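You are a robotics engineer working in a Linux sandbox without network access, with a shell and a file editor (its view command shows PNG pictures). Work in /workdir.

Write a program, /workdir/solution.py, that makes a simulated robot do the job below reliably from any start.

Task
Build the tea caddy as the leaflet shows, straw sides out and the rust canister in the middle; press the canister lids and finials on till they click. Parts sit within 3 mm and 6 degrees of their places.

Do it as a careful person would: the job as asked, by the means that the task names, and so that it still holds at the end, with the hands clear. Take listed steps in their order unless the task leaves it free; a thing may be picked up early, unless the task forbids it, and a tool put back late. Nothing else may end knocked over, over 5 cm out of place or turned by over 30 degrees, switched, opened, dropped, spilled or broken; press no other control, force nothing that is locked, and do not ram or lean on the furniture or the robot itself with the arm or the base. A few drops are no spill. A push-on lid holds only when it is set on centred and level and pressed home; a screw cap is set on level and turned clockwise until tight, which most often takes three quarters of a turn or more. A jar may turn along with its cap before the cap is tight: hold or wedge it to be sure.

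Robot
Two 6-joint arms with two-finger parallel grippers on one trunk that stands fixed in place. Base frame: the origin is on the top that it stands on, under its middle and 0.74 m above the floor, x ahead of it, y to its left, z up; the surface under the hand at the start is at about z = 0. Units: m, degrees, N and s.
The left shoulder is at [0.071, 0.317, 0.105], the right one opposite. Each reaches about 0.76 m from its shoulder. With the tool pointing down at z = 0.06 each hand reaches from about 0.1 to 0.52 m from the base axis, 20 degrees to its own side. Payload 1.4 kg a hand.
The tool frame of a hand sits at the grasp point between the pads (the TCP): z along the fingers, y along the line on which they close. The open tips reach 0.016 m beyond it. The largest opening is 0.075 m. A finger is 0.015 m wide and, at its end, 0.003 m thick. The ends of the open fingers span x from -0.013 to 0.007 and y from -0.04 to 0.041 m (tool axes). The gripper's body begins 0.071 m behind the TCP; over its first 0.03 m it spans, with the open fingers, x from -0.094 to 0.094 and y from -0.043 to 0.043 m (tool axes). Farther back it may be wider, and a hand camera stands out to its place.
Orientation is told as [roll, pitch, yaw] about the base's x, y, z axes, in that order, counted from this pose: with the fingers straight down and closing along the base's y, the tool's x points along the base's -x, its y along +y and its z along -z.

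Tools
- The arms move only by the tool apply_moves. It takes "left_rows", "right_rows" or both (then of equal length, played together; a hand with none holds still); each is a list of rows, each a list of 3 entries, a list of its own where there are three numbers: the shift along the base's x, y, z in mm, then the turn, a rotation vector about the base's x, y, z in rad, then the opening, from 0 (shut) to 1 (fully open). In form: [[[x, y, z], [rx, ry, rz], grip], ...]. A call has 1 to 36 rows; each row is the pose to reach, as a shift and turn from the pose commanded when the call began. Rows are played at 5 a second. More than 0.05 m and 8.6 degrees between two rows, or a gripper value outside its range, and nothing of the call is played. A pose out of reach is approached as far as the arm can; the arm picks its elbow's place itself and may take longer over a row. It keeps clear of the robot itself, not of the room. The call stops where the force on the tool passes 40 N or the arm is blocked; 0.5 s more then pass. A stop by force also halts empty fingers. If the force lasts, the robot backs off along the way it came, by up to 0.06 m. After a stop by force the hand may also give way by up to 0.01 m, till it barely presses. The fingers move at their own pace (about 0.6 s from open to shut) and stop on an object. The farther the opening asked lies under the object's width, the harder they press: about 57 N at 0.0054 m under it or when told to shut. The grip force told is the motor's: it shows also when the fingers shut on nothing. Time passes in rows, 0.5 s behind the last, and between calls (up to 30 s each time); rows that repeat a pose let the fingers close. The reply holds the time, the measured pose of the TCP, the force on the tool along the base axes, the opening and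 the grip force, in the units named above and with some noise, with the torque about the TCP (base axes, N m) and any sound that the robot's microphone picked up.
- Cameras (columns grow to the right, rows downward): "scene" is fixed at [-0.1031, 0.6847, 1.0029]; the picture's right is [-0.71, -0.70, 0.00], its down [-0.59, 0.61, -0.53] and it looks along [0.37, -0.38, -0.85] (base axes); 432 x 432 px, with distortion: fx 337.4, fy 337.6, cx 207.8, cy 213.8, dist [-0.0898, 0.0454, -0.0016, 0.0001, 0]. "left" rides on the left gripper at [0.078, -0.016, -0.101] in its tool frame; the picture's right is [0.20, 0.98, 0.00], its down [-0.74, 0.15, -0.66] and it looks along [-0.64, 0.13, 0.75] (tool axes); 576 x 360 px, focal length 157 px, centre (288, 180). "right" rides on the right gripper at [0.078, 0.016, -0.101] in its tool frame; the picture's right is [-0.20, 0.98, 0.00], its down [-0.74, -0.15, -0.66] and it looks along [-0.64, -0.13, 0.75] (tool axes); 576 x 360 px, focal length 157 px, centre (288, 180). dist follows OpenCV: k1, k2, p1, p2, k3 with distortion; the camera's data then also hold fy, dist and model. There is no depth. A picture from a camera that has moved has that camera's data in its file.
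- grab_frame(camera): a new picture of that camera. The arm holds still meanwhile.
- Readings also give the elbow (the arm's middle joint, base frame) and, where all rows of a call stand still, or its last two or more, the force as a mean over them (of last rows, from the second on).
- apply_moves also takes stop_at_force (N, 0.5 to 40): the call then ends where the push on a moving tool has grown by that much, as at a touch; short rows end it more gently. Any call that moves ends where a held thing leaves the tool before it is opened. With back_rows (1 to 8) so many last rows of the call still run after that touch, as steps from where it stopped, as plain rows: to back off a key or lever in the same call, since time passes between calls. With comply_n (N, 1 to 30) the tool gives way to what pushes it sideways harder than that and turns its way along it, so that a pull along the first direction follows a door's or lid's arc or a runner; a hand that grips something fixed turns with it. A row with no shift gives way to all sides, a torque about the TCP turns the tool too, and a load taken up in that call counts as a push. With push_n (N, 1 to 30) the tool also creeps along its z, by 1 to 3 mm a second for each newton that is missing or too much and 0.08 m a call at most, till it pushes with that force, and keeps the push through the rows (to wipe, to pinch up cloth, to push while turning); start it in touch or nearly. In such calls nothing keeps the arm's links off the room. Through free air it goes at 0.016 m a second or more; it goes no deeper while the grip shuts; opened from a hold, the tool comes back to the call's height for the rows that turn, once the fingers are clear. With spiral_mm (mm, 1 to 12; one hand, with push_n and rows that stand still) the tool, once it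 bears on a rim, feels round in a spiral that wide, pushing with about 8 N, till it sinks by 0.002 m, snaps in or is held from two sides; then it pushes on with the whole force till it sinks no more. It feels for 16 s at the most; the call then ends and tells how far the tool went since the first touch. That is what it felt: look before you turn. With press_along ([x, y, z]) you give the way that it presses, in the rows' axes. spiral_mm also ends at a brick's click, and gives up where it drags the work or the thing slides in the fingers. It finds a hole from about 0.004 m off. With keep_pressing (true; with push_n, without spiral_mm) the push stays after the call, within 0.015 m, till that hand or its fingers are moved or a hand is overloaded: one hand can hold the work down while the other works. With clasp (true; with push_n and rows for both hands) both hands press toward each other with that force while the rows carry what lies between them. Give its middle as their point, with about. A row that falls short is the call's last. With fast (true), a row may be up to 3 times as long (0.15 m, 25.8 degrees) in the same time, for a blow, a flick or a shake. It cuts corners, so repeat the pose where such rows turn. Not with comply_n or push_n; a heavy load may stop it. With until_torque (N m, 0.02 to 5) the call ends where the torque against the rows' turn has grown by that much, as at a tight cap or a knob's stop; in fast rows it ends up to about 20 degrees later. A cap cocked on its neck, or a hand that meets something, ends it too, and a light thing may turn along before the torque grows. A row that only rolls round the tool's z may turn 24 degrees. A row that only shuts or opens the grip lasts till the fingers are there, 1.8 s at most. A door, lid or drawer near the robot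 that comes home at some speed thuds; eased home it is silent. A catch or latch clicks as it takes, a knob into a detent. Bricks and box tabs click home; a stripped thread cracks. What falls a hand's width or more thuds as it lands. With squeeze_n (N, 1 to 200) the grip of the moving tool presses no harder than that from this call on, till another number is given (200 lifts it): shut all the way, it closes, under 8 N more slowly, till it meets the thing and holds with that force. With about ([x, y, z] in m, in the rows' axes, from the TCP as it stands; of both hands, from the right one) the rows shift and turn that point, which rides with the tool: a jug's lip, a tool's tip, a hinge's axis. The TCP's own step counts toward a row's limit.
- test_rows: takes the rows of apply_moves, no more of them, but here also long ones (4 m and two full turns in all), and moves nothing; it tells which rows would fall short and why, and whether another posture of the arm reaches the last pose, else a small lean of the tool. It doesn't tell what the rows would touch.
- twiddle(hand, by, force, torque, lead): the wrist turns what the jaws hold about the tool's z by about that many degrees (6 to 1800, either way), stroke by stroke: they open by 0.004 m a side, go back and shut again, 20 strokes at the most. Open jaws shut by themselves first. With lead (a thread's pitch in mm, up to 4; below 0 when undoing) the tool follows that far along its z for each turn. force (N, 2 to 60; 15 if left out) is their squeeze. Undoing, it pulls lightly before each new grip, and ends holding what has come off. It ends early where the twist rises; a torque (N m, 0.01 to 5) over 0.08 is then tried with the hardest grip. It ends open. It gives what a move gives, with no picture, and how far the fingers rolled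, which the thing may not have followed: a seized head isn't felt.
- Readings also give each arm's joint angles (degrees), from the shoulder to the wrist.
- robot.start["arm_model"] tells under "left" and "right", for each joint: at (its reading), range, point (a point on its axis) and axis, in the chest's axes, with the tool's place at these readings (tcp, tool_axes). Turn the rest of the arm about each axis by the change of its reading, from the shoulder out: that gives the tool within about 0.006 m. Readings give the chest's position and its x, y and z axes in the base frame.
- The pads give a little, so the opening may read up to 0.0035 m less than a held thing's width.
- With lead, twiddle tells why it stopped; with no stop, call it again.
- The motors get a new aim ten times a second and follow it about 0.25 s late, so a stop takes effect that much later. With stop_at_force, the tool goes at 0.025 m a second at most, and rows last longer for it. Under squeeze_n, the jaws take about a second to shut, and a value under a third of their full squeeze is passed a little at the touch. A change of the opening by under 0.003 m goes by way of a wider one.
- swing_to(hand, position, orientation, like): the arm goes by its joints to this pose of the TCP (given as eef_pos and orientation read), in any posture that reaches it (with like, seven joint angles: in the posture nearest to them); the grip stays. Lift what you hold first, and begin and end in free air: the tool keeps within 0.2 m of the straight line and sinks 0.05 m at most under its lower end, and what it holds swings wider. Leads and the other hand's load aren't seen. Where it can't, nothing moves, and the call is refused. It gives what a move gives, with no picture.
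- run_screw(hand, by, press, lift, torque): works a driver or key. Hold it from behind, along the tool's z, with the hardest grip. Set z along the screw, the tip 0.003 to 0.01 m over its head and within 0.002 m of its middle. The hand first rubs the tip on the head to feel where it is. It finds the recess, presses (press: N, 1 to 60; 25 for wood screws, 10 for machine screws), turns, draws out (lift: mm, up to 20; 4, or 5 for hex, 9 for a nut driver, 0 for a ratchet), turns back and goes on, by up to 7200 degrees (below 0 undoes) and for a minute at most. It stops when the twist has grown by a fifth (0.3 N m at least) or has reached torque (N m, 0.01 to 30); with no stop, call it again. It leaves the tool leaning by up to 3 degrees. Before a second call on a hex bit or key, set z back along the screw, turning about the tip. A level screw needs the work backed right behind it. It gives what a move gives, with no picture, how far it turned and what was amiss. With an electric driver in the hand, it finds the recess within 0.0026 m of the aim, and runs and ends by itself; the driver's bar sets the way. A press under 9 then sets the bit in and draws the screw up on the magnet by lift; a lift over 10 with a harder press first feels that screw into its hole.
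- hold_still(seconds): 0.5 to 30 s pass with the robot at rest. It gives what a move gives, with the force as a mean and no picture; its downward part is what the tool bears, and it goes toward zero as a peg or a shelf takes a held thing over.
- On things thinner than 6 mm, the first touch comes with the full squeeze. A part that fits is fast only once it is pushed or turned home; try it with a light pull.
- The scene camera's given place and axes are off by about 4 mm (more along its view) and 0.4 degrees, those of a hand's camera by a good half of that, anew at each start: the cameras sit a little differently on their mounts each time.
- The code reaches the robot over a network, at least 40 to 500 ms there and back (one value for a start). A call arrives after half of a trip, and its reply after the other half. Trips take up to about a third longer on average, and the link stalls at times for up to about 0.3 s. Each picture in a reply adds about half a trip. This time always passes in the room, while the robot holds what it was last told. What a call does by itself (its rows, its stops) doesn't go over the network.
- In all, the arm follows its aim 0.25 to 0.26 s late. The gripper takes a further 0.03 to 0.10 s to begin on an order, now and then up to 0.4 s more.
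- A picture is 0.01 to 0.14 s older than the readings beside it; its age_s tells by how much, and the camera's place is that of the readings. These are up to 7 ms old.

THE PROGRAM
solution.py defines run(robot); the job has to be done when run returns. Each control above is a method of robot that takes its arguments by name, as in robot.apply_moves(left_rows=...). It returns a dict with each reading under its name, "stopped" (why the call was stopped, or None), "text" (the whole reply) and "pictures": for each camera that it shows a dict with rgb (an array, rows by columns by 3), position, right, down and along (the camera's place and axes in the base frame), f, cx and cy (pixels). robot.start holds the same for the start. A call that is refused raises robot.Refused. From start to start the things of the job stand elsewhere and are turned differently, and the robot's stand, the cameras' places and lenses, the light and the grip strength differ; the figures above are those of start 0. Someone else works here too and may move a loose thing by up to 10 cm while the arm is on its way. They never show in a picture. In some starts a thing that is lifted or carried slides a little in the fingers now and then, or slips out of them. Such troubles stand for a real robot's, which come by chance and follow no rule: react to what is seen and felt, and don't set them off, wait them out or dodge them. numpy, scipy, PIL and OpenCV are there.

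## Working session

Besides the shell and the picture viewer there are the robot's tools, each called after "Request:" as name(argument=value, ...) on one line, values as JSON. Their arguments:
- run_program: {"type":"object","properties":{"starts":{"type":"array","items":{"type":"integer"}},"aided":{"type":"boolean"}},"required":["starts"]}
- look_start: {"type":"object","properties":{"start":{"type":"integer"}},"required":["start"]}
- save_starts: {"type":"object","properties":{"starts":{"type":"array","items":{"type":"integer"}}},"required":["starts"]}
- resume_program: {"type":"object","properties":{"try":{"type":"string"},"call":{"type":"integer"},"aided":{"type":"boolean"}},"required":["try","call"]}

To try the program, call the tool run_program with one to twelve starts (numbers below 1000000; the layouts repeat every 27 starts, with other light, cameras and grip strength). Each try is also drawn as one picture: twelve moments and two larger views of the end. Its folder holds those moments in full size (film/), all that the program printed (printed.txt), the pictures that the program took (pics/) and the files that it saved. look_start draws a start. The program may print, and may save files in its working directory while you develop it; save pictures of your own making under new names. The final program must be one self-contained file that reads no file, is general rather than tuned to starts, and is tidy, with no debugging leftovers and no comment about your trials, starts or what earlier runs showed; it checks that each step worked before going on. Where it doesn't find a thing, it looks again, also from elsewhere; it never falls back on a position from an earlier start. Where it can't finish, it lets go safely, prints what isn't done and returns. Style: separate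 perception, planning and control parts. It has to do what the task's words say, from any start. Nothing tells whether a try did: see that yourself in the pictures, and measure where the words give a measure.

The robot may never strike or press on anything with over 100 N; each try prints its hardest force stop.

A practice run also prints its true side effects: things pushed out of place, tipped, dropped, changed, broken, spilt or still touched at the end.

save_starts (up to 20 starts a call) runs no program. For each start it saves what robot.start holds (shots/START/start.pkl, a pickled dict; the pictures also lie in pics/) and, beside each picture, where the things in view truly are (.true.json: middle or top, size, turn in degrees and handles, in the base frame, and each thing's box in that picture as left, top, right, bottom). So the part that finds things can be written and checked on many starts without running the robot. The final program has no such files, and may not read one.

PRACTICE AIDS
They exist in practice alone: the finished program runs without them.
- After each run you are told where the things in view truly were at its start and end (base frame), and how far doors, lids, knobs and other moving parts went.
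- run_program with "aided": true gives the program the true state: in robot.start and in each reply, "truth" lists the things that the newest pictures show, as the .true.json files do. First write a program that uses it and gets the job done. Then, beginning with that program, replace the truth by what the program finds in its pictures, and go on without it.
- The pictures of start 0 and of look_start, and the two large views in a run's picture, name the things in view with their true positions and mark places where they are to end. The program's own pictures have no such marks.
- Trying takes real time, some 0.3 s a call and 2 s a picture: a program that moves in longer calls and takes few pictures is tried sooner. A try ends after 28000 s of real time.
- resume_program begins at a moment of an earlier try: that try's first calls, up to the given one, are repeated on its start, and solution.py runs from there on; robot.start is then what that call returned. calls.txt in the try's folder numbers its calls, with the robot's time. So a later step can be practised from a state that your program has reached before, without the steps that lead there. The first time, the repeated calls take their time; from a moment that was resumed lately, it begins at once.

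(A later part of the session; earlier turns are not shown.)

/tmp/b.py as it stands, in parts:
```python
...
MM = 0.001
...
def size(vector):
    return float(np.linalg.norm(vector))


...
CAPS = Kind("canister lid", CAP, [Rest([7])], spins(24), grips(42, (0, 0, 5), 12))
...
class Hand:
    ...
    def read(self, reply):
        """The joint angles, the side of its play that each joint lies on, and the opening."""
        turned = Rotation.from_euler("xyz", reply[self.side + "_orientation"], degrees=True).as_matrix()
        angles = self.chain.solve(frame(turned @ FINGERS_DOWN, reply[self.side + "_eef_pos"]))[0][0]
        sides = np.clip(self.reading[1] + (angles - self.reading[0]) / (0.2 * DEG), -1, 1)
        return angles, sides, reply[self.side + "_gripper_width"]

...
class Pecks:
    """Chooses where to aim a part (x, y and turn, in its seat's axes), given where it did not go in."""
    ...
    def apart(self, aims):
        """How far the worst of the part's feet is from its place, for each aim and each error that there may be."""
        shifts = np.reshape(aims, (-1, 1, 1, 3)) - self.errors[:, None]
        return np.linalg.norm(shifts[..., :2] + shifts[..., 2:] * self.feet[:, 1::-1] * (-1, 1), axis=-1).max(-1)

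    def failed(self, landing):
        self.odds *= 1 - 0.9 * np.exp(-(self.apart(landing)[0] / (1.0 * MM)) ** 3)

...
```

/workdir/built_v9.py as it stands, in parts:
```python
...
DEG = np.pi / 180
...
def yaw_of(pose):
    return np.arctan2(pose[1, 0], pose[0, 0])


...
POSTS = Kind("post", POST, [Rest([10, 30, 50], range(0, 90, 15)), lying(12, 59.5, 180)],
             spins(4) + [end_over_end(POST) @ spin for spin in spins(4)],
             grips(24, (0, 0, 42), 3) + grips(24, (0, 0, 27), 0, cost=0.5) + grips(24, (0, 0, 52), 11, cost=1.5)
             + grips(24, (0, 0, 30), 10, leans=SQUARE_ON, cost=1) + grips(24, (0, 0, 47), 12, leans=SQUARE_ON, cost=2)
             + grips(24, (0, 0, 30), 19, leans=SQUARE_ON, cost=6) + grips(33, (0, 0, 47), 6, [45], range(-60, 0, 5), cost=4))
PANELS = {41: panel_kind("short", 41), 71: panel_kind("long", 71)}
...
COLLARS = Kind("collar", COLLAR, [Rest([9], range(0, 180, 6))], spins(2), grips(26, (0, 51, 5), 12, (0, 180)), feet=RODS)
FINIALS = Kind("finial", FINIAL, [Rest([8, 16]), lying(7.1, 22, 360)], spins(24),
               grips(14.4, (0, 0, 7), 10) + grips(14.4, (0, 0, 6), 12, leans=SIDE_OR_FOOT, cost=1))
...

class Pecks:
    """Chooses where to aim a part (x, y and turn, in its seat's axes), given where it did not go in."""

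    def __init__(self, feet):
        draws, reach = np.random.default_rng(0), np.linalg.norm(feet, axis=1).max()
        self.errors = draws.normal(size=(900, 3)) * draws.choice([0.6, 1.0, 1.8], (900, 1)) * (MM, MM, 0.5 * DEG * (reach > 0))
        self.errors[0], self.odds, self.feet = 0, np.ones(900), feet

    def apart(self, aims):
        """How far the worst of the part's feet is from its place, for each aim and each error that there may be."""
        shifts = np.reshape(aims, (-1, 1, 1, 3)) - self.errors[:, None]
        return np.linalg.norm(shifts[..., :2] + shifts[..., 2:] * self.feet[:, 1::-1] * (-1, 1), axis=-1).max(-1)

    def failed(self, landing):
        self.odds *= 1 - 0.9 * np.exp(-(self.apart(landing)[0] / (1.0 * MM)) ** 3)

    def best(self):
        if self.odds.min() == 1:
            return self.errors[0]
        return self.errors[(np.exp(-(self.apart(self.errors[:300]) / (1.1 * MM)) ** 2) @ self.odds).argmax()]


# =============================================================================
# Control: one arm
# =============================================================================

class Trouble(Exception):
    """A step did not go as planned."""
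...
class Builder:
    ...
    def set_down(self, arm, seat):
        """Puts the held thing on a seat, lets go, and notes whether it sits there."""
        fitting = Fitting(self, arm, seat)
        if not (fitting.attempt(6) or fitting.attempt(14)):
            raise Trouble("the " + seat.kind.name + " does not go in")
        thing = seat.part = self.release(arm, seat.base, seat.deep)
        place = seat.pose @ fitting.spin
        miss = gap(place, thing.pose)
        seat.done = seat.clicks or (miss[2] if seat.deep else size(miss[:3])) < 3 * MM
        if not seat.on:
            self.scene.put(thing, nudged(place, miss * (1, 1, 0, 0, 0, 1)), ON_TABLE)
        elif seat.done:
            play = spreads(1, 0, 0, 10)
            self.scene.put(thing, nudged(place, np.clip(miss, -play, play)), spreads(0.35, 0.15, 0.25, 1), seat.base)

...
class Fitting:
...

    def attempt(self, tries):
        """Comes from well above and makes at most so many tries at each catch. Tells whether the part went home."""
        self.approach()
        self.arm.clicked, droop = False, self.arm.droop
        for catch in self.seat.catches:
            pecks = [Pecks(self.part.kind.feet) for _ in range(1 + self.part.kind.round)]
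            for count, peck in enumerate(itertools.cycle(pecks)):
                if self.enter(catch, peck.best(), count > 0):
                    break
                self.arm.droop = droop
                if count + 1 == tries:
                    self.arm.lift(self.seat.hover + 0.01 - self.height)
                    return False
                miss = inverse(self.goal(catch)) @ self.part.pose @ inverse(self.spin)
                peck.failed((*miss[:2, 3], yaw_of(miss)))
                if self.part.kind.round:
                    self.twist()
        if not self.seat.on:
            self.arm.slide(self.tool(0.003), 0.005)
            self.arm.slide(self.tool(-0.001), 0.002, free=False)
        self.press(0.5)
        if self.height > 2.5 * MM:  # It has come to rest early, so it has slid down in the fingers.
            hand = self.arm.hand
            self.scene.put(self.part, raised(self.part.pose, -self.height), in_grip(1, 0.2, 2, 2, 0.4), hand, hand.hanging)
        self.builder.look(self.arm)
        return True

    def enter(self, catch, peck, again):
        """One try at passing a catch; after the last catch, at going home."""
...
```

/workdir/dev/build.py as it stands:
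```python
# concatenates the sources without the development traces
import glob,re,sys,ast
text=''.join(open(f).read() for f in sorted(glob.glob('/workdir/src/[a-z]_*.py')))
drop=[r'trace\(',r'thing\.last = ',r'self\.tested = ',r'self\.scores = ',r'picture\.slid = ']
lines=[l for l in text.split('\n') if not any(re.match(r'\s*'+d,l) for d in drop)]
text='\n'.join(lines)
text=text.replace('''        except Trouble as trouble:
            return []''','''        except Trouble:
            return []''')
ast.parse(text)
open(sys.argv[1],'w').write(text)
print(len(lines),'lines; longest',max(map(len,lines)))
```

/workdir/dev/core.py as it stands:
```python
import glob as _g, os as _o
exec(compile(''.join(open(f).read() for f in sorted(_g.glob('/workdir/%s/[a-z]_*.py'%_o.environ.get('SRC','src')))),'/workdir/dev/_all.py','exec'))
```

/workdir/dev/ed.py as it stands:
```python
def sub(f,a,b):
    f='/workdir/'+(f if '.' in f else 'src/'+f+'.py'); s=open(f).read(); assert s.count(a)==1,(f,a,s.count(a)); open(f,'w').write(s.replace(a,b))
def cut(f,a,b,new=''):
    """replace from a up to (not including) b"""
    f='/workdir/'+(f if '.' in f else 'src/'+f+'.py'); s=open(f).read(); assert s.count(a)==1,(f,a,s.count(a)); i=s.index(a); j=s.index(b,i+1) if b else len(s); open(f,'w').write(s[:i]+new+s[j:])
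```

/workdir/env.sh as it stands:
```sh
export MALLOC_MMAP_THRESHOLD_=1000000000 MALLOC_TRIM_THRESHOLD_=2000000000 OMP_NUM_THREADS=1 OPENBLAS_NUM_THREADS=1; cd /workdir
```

```bash
. /workdir/env.sh; cd dev; sed -i "s/if re.search(r' down \\\\d+\\\\.\\\\d',l) and cur/if 'err' in l and re.search(r' down \\\\d+\\\\.\\\\d',l) and cur/" t61.py; python t61.py | cut -c1-330
```

```text
canister 77 [70  4  2  0  0  0  1]
canister lid 80 [49 11  8  3  2  1  0  1  1  0  0  0  0  0  0  0  0  0  0  0  4]
post 101 [84 13  3  0  0  0  0  1]
panel 112 [106   5   1]
collar 22 [22]
finial 85 [73  4  2  0  1  0  0  0  1  0  0  0  1  0  0  0  0  1  0  0  2]
sunburst lid 21 [19  2]
canister True 70 [ 0.03  0.07  0.18 -0.13] [0.36 0.37 0.59 0.45]
canister False 7 [-0.13 -0.01  0.76 -0.34] [0.21 0.3  0.43 0.28]
canister lid True 49 [ 0.01  0.07  0.21 -0.06] [0.42 0.31 0.58 0.44]
canister lid False 31 [ 0.11 -0.01  0.46  0.02] [0.39 0.32 0.94 0.46]
post True 101 [-0.03 -0.03 -0.    0.04] [0.43 0.33 0.73 0.48]
panel True 106 [-0.05 -0.05  0.08  0.02] [0.35 0.35 0.63 0.51]
panel False 6 [ 0.38 -0.25  0.92 -0.07] [0.27 0.17 1.05 0.41]
collar True 22 [-0.11 -0.08 -0.01  0.1 ] [0.28 0.31 0.51 0.31]
finial True 73 [-0.02 -0.06 -0.42  0.13] [0.32 0.34 0.56 0.43]
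finial False 12 [ 0.18 -0.06  0.37 -0.16] [0.38 0.37 0.72 0.41]
sunburst lid True 19 [-0.07  0.06  0.01  0.04] [0.51 0.38 0.66 0.5 ]
sunburst lid False 2 [ 0.4  -0.15  0.65 -0.4 ] [0.   0.15 0.55 0.8 ]
027_start32 post OK(-0.4,0.3) OK(-0.0,0.6) OK(-0.1,0.2) OK(0.3,0.3) OK(0.5,-0.1) OK(0.3,-0.1) OK(0.3,0.0) OK(-0.3,-0.6) OK(-0.1,-0.0) (-1.4,-0.0) OK(-0.7,0.0) OK(-0.6,0.1) OK(-0.7,0.3) (-1.3,0.5) (-1.3,0.5) OK(-0.8,0.2) (-1.3,0.4) (-1.1,0.1) (-0.6,0.3) (-0.8,0.4) OK(-0.5,-0.5) OK(-0.3,0.0)
027_start38 finial (-0.7,-0.0) (-0.0,-0.1) (0.3,0.1) (0.3,-0.0) (-0.4,-0.5) (-0.8,-0.1) (-0.3,-0.5) (-0.9,-0.6) (-0.2,-0.1) (-1.3,-0.4) (-0.4,1.0) (-0.2,0.2) (-0.0,-0.1) (1.3,-0.8) (1.1,-0.4) (0.8,-0.1) (-2.0,-0.2) OK(-0.3,1.8)
033_start37 finial (1.1,-0.7) (1.0,-0.6) (1.8,-0.3) (1.1,-0.9) OK(-0.9,-0.6)
033_start47 canister (-0.7,-0.4) (-0.6,-0.2) (-0.3,-0.1) (-1.1,0.5) (-0.1,0.3) (-0.4,-0.1) OK(0.3,0.1)
034_start92 canister lid (-0.1,0.6) (-1.1,1.1) (-0.3,0.1) (-0.0,-0.1) (0.2,0.2) OK(0.3,0.4)
034_start92 finial (1.1,0.6) (1.4,-0.1) (1.3,0.3) (1.1,-0.7) (1.5,0.1) (0.9,0.3) (0.3,-0.2) (0.6,0.5) OK(-1.7,0.6)
035_start57 canister lid (1.4,-0.5) (2.0,1.5) (-0.3,-0.5) (-1.1,0.0) OK(0.8,0.4)
035_start58 canister lid (0.3,0.8) (1.8,0.3) (-0.9,-0.1) (0.2,-0.3) (0.1,-1.4) (-0.7,1.1) (0.0,0.3) (0.2,0.8) OK(-1.0,-1.4)
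037_start11 canister lid (-0.1,0.6) (0.5,-0.0) (-0.4,0.6) (-0.2,0.6) (0.3,-0.7) (-0.7,2.2) (-0.9,1.3) OK(-0.9,0.0)
037_start11 finial (-0.4,-0.4) (-0.1,-0.2) (1.3,0.9) (0.1,-0.1) (0.3,0.3) (-0.2,1.0) (0.0,0.1) (0.4,0.1) (-0.9,-0.1) (-0.2,-0.1) (0.8,-0.1) (0.3,-0.7) (-0.1,-0.4) (-0.6,0.8) (0.2,1.1) (-1.4,-0.0) (0.3,-1.5) (1.9,0.3) (-1.4,-0.8) (-1.3,-1.0)
037_start22 canister lid (-0.6,-0.0) (-0.8,-0.2) (0.6,-0.1) (-0.2,-0.4) (0.5,1.3) (0.5,0.4) (-1.2,-0.3) (-0.4,0.1) (-0.5,0.2) (0.1,-0.5) (-0.2,0.1) (0.0,0.3) (-0.1,-0.2) (0.3,0.3) (0.8,0.7) (0.6,0.5) (0.8,-1.6) (-2.2,0.2) (-1.0,1.2) (-0.4,-1.3)
037_start22 canister lid (0.2,-1.6) (-0.9,-1.1) (1.6,-0.2) (-0.8,-0.7) (-0.8,-0.5) (1.1,-0.6) (0.3,-1.2) (0.0,-1.2) (0.3,-0.4) (-0.6,-0.9) (-0.1,-0.1) (-0.8,-0.1) (0.1,-0.3) (0.8,-1.2) (-0.1,0.1) (0.3,-0.6) (2.2,0.4) (-0.0,-0.8) (0.3,-0.7) (1.0,-0.9)
037_start22 canister lid (0.3,-0.2) (1.9,-1.2) (0.6,-0.5) (0.8,-0.7) (-0.1,0.4) (1.6,-1.6) (-0.1,-0.6) (0.1,-0.9) (-1.0,0.2) (-1.4,-0.3) (-0.2,-0.1) (1.2,-0.6) (0.7,-0.0) (-0.8,-0.4) (-0.8,0.4) (-0.2,-0.4) (1.4,-0.1) (0.1,0.8) (0.4,1.7) (-0.8,0.1)
037_start22 canister lid (-0.4,-0.4) (1.3,-0.6) (0.4,0.6) (1.3,0.2) (1.4,0.1) (-0.7,0.2) (-0.6,-0.1) (-0.2,-0.5) (0.3,-0.2) (1.3,-0.6) (0.1,1.3) (0.5,0.5) (0.9,-1.0) (0.2,-0.4) (1.7,-0.3) (-1.6,-0.5) (-0.6,-0.5) (-0.6,-0.3) (0.7,-0.3) (-0.9,0.3)
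037_start22 finial (-0.8,-0.2) (-0.5,-1.1) (0.1,-2.0) (-0.7,0.1) (-1.1,0.1) (0.5,-1.7) (-0.3,-1.3) (-0.3,-1.0) (-0.4,-1.0) (0.5,-1.1) (1.7,0.7) (0.7,-0.4) (-0.2,-1.0) (-0.0,0.7) (-0.1,-1.5) (-0.0,-1.4) (-0.8,-0.1) (-0.3,-1.0) (-0.2,-1.0) (-0.7,0.0)
039_start107 canister lid (3.3,1.6) (0.4,-0.8) (0.3,-0.4) (1.8,0.9) OK(1.2,0.3)
039_start107 finial (0.3,0.4) (1.3,0.2) (0.6,-1.0) (0.1,-0.9) (-0.5,0.2) (0.9,-0.3) (0.2,0.1) (0.3,0.1) (-0.8,-0.2) (-0.4,0.0) (0.8,-0.0) (0.5,-1.6) OK(-1.7,-1.5)
```

```bash
. /workdir/env.sh; cd dev; cat > t62.py <<'EOF'
from dv import *
import copy
P0=Pecks(CAPS.feet); G=np.exp(-(P0.apart(P0.errors[:300])/(1.1*MM))**2)
def best(p): return p.errors[0] if p.odds.min()==1 else p.errors[(G@p.odds).argmax()]
def new(): p=copy.copy(P0); p.odds=np.ones(900); return p
def sim(strat,R,rng):
    s=.45 if rng.random()<.8 else 1.4; h=rng.normal(size=2)*s+rng.normal(size=(2,2))*.25; d=rng.normal(size=2)*.45; n=0
    for tries in (6,14):
        pk=[new() for _ in range(2 if strat=='old' else 1)]; drift=np.zeros(2)
        for c in range(tries):
            p=pk[c%len(pk)]; aim=best(p)[:2]/MM-(drift/(c+2) if 'drift' in strat else 0); land=aim*.85+d+rng.normal(size=2)*.4
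            if size(land-h[c%2])<R: return n
            n+=1; m=land+rng.normal(size=2)*.35; drift+=m-aim
            if strat=='old' or c or 'skip' not in strat: p.failed((*m*MM,0))
    return 20
for R in (.6,.95,1.3):
  for st in ('old','one','one skip','one drift','one skip drift'):
    v=np.array([sim(st,R,np.random.default_rng(i)) for i in range(2500)]); print(R,st,'first %.2f mean %.2f >=6 %.3f >=12 %.3f fail %.3f'%((v==0).mean(),v.mean(),(v>=6).mean(),(v>=12).mean(),(v==20).mean()))
EOF
time python t62.py
```

```text
0.6 old first 0.23 mean 6.52 >=6 0.357 >=12 0.252 fail 0.158
0.6 one first 0.23 mean 5.91 >=6 0.331 >=12 0.210 fail 0.134
0.6 one skip first 0.23 mean 6.16 >=6 0.335 >=12 0.232 fail 0.131
0.6 one drift first 0.23 mean 5.23 >=6 0.301 >=12 0.165 fail 0.110
0.6 one skip drift first 0.23 mean 5.46 >=6 0.301 >=12 0.179 fail 0.123
0.95 old first 0.46 mean 3.64 >=6 0.181 >=12 0.137 fail 0.087
0.95 one first 0.46 mean 3.04 >=6 0.146 >=12 0.105 fail 0.061
0.95 one skip first 0.46 mean 3.32 >=6 0.160 >=12 0.119 fail 0.064
0.95 one drift first 0.46 mean 2.62 >=6 0.119 >=12 0.088 fail 0.047
0.95 one skip drift first 0.46 mean 2.84 >=6 0.132 >=12 0.097 fail 0.057
1.3 old first 0.65 mean 2.16 >=6 0.105 >=12 0.082 fail 0.053
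1.3 one first 0.65 mean 1.78 >=6 0.084 >=12 0.062 fail 0.035
1.3 one skip first 0.65 mean 1.94 >=6 0.089 >=12 0.068 fail 0.036
1.3 one drift first 0.65 mean 1.56 >=6 0.075 >=12 0.053 fail 0.027
1.3 one skip drift first 0.65 mean 1.67 >=6 0.078 >=12 0.058 fail 0.028
real	0m23.813s
user	0m23.715s
sys	0m0.052s
```

```bash
. /workdir/env.sh; cd dev; python - <<'EOF'
s=open('t62.py').read()
s=s.replace("        pk=[new() for _ in range(2 if strat=='old' else 1)]; drift=np.zeros(2)\n","        if tries==6 or 'keep' not in strat: pk=[new() for _ in range(2 if strat=='old' else 1)]; drift=np.zeros(2); k=0\n")
s=s.replace("aim=best(p)[:2]/MM-(drift/(c+2)","k+=1; W=1.35 if 'wide' in strat and (tries>6 or 'all' in strat) else 1; aim=W*best(p)[:2]/MM-(drift/(k+1)").replace("p.failed((*m*MM,0))","p.failed((*m*MM/W,0))")
s=s.replace("('old','one','one skip','one drift','one skip drift')","('one drift','one drift keep','one drift wide','one drift keep wide all')")
exec(s)
EOF
```

```text
0.6 one drift first 0.23 mean 5.23 >=6 0.301 >=12 0.165 fail 0.110
0.6 one drift keep first 0.23 mean 5.62 >=6 0.301 >=12 0.199 fail 0.151
0.6 one drift wide first 0.23 mean 5.39 >=6 0.301 >=12 0.174 fail 0.136
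0.6 one drift keep wide all first 0.23 mean 7.72 >=6 0.382 >=12 0.330 fail 0.308
0.95 one drift first 0.46 mean 2.62 >=6 0.119 >=12 0.088 fail 0.047
0.95 one drift keep first 0.46 mean 2.37 >=6 0.119 >=12 0.066 fail 0.036
0.95 one drift wide first 0.46 mean 2.51 >=6 0.119 >=12 0.079 fail 0.036
0.95 one drift keep wide all first 0.46 mean 2.31 >=6 0.117 >=12 0.060 fail 0.037
1.3 one drift first 0.65 mean 1.56 >=6 0.075 >=12 0.053 fail 0.027
1.3 one drift keep first 0.65 mean 1.39 >=6 0.075 >=12 0.038 fail 0.016
1.3 one drift wide first 0.65 mean 1.47 >=6 0.075 >=12 0.048 fail 0.014
1.3 one drift keep wide all first 0.65 mean 1.19 >=6 0.062 >=12 0.024 fail 0.008
```

```bash
. /workdir/env.sh; cd dev; python - <<'EOF'
from ed import *
cut('h_plan','class Pecks:',None,'''class Pecks:
    """Chooses where to aim a part (x, y and turn, in its seat's axes), about a stride from where it did not go in."""

    def __init__(self, kind, stride):
        draws, reach = np.random.default_rng(0), np.linalg.norm(kind.feet, axis=1).max()
        self.errors = draws.normal(size=(900, 3)) * draws.choice([0.6, 1.0, 1.8], (900, 1))
        self.errors *= stride, stride, 0.5 * DEG * (reach > 0)
        self.errors[0], self.odds, self.drifts, self.kind, self.stride = 0, np.ones(900), [np.zeros(3)], kind, stride

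    def apart(self, aims):
        """How many strides the worst of the part's feet is from its place, for each aim and each error that there may be."""
        shifts = np.reshape(aims, (-1, 1, 1, 3)) - self.errors[:, None]
        shifts = shifts[..., :2] + shifts[..., 2:] * self.kind.feet[:, 1::-1] * (-1, 1)
        return np.linalg.norm(shifts, axis=-1).max(-1) / self.stride

    def failed(self, aim, landing):
        """Notes where the part came down; for a round part also how it drifted from its aim, to allow for that."""
        self.odds *= 1 - 0.9 * np.exp(-self.apart(landing)[0] ** 3)
        if self.kind.round:
            self.drifts.append(np.clip(landing - aim, -1.5 * MM, 1.5 * MM) * (1, 1, 0))

    def best(self):
        if self.odds.min() == 1:
            return self.errors[0]
        chances = np.exp(-(self.apart(self.errors[:300]) / 1.1) ** 2) @ self.odds
        return self.errors[chances.argmax()] - np.mean(self.drifts, 0)
''')
sub('j_hands','fitting.attempt(6) or fitting.attempt(14)','fitting.attempt(6, MM) or fitting.attempt(14, 1.25 * MM)')
sub('j_hands','''    def attempt(self, tries):''','''    def attempt(self, tries, stride):''')
sub('j_hands','''            pecks = [Pecks(self.part.kind.feet) for _ in range(1 + self.part.kind.round)]
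            for count, peck in enumerate(itertools.cycle(pecks)):
                if self.enter(catch, peck.best(), count > 0):
''','''            pecks = Pecks(self.part.kind, stride)
            for count in range(tries):
                aim = pecks.best()
                if self.enter(catch, aim, count > 0):
''')
sub('j_hands','peck.failed((*miss[:2, 3], yaw_of(miss)))','pecks.failed(aim, np.r_[miss[:2, 3], yaw_of(miss)])')
from core import *
np.set_printoptions(precision=1,suppress=True,linewidth=200)
for k,s in ((CAPS,1),(FINIALS,1.25),(POSTS,1),(PANELS[71],1),(COLLARS,1)):
    p=Pecks(k,s*MM); o=[]
    for i in range(10):
        a=p.best(); o.append(a*(1000,1000,57)); p.failed(a,a+(.0008,0,0))
    print(k.name,*o)
EOF
cd ..; python dev/build.py built_v10.py; python dev/lint.py built_v10.py; diff built_v9.py built_v10.py | grep '^[<>]' | head -150
```

```text
canister lid [0. 0. 0.] [-0.8  0.1 -0. ] [-1.3  0.1 -0. ] [-1.1 -1.1 -0. ] [-1.   1.3 -0. ] [-2.1 -0.2 -0. ] [ 0.7  1.  -0. ] [ 0.5 -1.1  0. ] [-1.2  1.8  0. ] [-1.1 -2.   0. ]
finial [0. 0. 0.] [-1.   0.2 -0. ] [-1.5 -0.5  0. ] [-1.   1.3  0. ] [-0.9 -1.8 -0. ] [-2.5  0.4 -0. ] [ 1.  -0.1  0. ] [ 0.3  1.6 -0. ] [-3.  -1.8  0. ] [-1.3  2.7 -0. ]
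post [0. 0. 0.] [-0.4  0.1 -0. ] [-0.7  0.1 -0. ] [-1.  -0.1 -0. ] [-1.   0.6 -0. ] [-1.1 -0.7 -0. ] [-1.4  0.3 -0. ] [-0.5  1.8  0. ] [-1.2 -1.2  0. ] [-1.9  0.4  0. ]
long panel [0. 0. 0.] [-0.2  0.1  0. ] [-0.4  0.3 -0. ] [-0.4 -0.1 -0. ] [-0.7 -0.   0.2] [-0.8  0.1 -0.2] [-0.9 -0.5  0. ] [-0.6  0.8 -0. ] [-0.9  0.5 -0.1] [-0.9 -0.5  0. ]
collar [0. 0. 0.] [-0.2  0.1  0. ] [-0.4 -0.1 -0. ] [-0.4  0.3 -0. ] [-0.5  0.  -0.2] [-0.7 -0.   0.2] [-0.8  0.1 -0.2] [-0.7 -0.   0.2] [-1.  -0.2 -0.1] [-0.8  0.3  0.3]
2437 lines; longest 130
unused def run
unused local guesses {'score'}
unused name TABLE 275
<     """Chooses where to aim a part (x, y and turn, in its seat's axes), given where it did not go in."""
>     """Chooses where to aim a part (x, y and turn, in its seat's axes), about a stride from where it did not go in."""
<     def __init__(self, feet):
<         draws, reach = np.random.default_rng(0), np.linalg.norm(feet, axis=1).max()
<         self.errors = draws.normal(size=(900, 3)) * draws.choice([0.6, 1.0, 1.8], (900, 1)) * (MM, MM, 0.5 * DEG * (reach > 0))
<         self.errors[0], self.odds, self.feet = 0, np.ones(900), feet
>     def __init__(self, kind, stride):
>         draws, reach = np.random.default_rng(0), np.linalg.norm(kind.feet, axis=1).max()
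>         self.errors = draws.normal(size=(900, 3)) * draws.choice([0.6, 1.0, 1.8], (900, 1))
>         self.errors *= stride, stride, 0.5 * DEG * (reach > 0)
>         self.errors[0], self.odds, self.drifts, self.kind, self.stride = 0, np.ones(900), [np.zeros(3)], kind, stride
<         """How far the worst of the part's feet is from its place, for each aim and each error that there may be."""
>         """How many strides the worst of the part's feet is from its place, for each aim and each error that there may be."""
<         return np.linalg.norm(shifts[..., :2] + shifts[..., 2:] * self.feet[:, 1::-1] * (-1, 1), axis=-1).max(-1)
>         shifts = shifts[..., :2] + shifts[..., 2:] * self.kind.feet[:, 1::-1] * (-1, 1)
>         return np.linalg.norm(shifts, axis=-1).max(-1) / self.stride
<     def failed(self, landing):
<         self.odds *= 1 - 0.9 * np.exp(-(self.apart(landing)[0] / (1.0 * MM)) ** 3)
>     def failed(self, aim, landing):
>         """Notes where the part came down; for a round part also how it drifted from its aim, to allow for that."""
>         self.odds *= 1 - 0.9 * np.exp(-self.apart(landing)[0] ** 3)
>         if self.kind.round:
>             self.drifts.append(np.clip(landing - aim, -1.5 * MM, 1.5 * MM) * (1, 1, 0))
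<         return self.errors[(np.exp(-(self.apart(self.errors[:300]) / (1.1 * MM)) ** 2) @ self.odds).argmax()]
>         chances = np.exp(-(self.apart(self.errors[:300]) / 1.1) ** 2) @ self.odds
>         return self.errors[chances.argmax()] - np.mean(self.drifts, 0)
<         self.scene = Scene(robot.start)
>         self.scene, self.draws = Scene(robot.start), np.random.default_rng(0)
>     def view_from(self, arm, posture):
>         """A list with the picture from this posture, or an empty one if there is no way there."""
>         if arm.hand.pose[2, 3] < 0.14:
>             arm.rise(0.17)
>         try:
>             arm.travel(posture, [(np.eye(4), CLUTTER)])
>         except Lost:
>             raise
>         except Trouble:
>             return []
>         return [self.look(arm)]
> 
>     def views_of(self, spot, count, distance=0.0):
>         for arm in self.arms.values():
>             arm.rise(0.15)
>         arm = min(self.arms.values(), key=lambda arm: size(spot - arm.hand.chain.foot) - 0.15 * bool(arm.load))
>         self.make_way(arm)
>         postures = viewpoints(arm.room([(np.eye(4), CLUTTER)]), np.r_[spot, 0], count, distance, self.draws)
>         return [picture for posture in postures for picture in self.view_from(arm, posture)]
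> 
>         base, arm.load, thing.width = thing.parent, thing, width
<         arm.load, thing.width = thing, width
<         arm.slide(raised(hand.pose, 0.006), 0.003, free=False)
<         arm.slide(withdrawn(hand.pose, 0.02, stood), 0.006)
>         self.draw_out(arm, stood, base)
> 
>     def draw_out(self, arm, stood, base):
>         """Lifts a gripped thing from where it stood. If what it stood on comes up with it, both are put back."""
>         gripped = arm.hand.pose
>         arm.slide(raised(gripped, 0.006), 0.003, free=False)
>         arm.slide(withdrawn(arm.hand.pose, 0.02, stood), 0.006)
>         self.look(arm)
>             if base and self.scene.missed(base.root):
>                 arm.slide(gripped, 0.003, free=False)
>                 self.scene.loosen(base.root, ON_TABLE)
>                 raise Trouble("the " + self.release(arm, base, True).kind.name + " is stuck")
<         self.look(arm)
>             self.look(arm)
<         if not (fitting.attempt(6) or fitting.attempt(14)):
>         if not (fitting.attempt(6, MM) or fitting.attempt(14, 1.25 * MM)):
>         if seat.deep and gap(place, thing.pose)[2] >= 3 * MM:  # From straight above, its height is hard to tell.
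>             self.scene.put(thing, place, spreads(0.4, 3, 1, 1), seat.base)
>             self.views_of(place[:2, 3], 3)
>             place = seat.pose @ fitting.spin
<     def attempt(self, tries):
>     def attempt(self, tries, stride):
<             pecks = [Pecks(self.part.kind.feet) for _ in range(1 + self.part.kind.round)]
<             for count, peck in enumerate(itertools.cycle(pecks)):
<                 if self.enter(catch, peck.best(), count > 0):
>             pecks = Pecks(self.part.kind, stride)
>             for count in range(tries):
>                 aim = pecks.best()
>                 if self.enter(catch, aim, count > 0):
<                 peck.failed((*miss[:2, 3], yaw_of(miss)))
>                 pecks.failed(aim, np.r_[miss[:2, 3], yaw_of(miss)])
<         self.lost, self.errand, self.whim, self.draws = [], None, 0, np.random.default_rng(0)
>         self.lost, self.errand, self.whim = [], None, 0
< 
<     def view_from(self, arm, posture):
<         """A list with the picture from this posture, or an empty one if there is no way there."""
<         if arm.hand.pose[2, 3] < 0.14:
<             arm.rise(0.17)
<         try:
<             arm.travel(posture, [(np.eye(4), CLUTTER)])
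<         except Lost:
<             raise
<         except Trouble:
<             return []
<         return [self.look(arm)]
< 
<     def views_of(self, spot, count, distance=0.0):
<         for arm in self.arms.values():
<             arm.rise(0.15)
<         arm = min(self.arms.values(), key=lambda arm: size(spot - arm.hand.chain.foot) - 0.15 * bool(arm.load))
<         self.make_way(arm)
<         postures = viewpoints(arm.room([(np.eye(4), CLUTTER)]), np.r_[spot, 0], count, distance, self.draws)
<         return [picture for posture in postures for picture in self.view_from(arm, posture)]
```

```bash
. /workdir/env.sh; grep -c "shifted? plinth" runs/03*/log.txt runs/02[6-9]*/log.txt | grep -v ':0' | tr '\n' ' '; echo; grep -h -A1 "shifted? plinth False" runs/03*/log.txt runs/02[6-9]*/log.txt | grep bare | head -40 | tr '\n' ';'; echo; for f in runs/03*/log.txt runs/02[6-9]*/log.txt; do awk -v f=$f '/^move/{m=($0 ~ /panel.*(17|18|19)\.0\]\), .to/)} m&&/lifted/{print f, $0}' $f; done | sed -e 's/err.*seen/seen/' -e 's/runs.//' -e 's/.log.txt//' -e 's/in \[.*\] pl/pl/' | cut -c1-170
```

```text
runs/034_start53/log.txt:3 runs/034_start83/log.txt:3 runs/035_start48/log.txt:3 runs/028_start51/log.txt:3 
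725 bare 0.002 best 0.77;525 bare 0.014 best 0.78;256 bare 0.195 best 0.06;579 bare 0.001 best 0.91;
033_start37 517 lifted    seen True 0.66/0.25/1/n106 pl True miss golden canister,post
034_start78 557 lifted    seen True 0.73/0.37/2/n111 pl True miss post
034_start92 644 lifted    seen False 0.41/0.26/1/n114 pl True miss post,short panel
037_start11 804 lifted    seen True 0.76/0.51/1/n119 pl True
037_start22 1592 lifted    seen True 0.97/0.69/13/n90 pl True miss post,teal canister,canister lid
039_start103 494 lifted    seen True 0.76/0.44/0/n113 pl True miss post,teal canister
039_start103 563 lifted    seen True 0.74/0.33/0/n90 pl True miss canister lid,golden canister,post,teal canister
039_start103 661 lifted    seen True 1.00/0.70/0/n74 pl True miss post,teal canister
039_start103 738 lifted    seen True 0.95/0.49/0/n159 pl True miss canister lid,post,teal canister,rust canister
039_start107 636 lifted    seen True 0.76/0.64/1/n79 pl True miss post
039_start107 720 lifted    seen True 0.89/0.60/0/n126 pl True miss post
039_start107 798 lifted    seen True 0.93/0.64/1/n55 pl True miss post,rust canister
039_start107 868 lifted    seen True 0.98/0.59/0/n99 pl True miss teal canister,post,rust canister
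027_start38 557 lifted    seen True 0.80/0.39/2/n116 pl True miss post,short panel
027_start45 519 lifted    seen True 0.84/0.51/2/n107 pl True
028_start51 513 lifted    seen True 0.73/0.38/2/n113 pl True miss golden canister,post
028_start52 576 lifted    seen True 0.67/0.42/3/n100 pl True
```

```bash
. /workdir/env.sh; cp -r src src_v10; cp built_v10.py solution.py; python -c "import solution"
```

```text
(no output)
```

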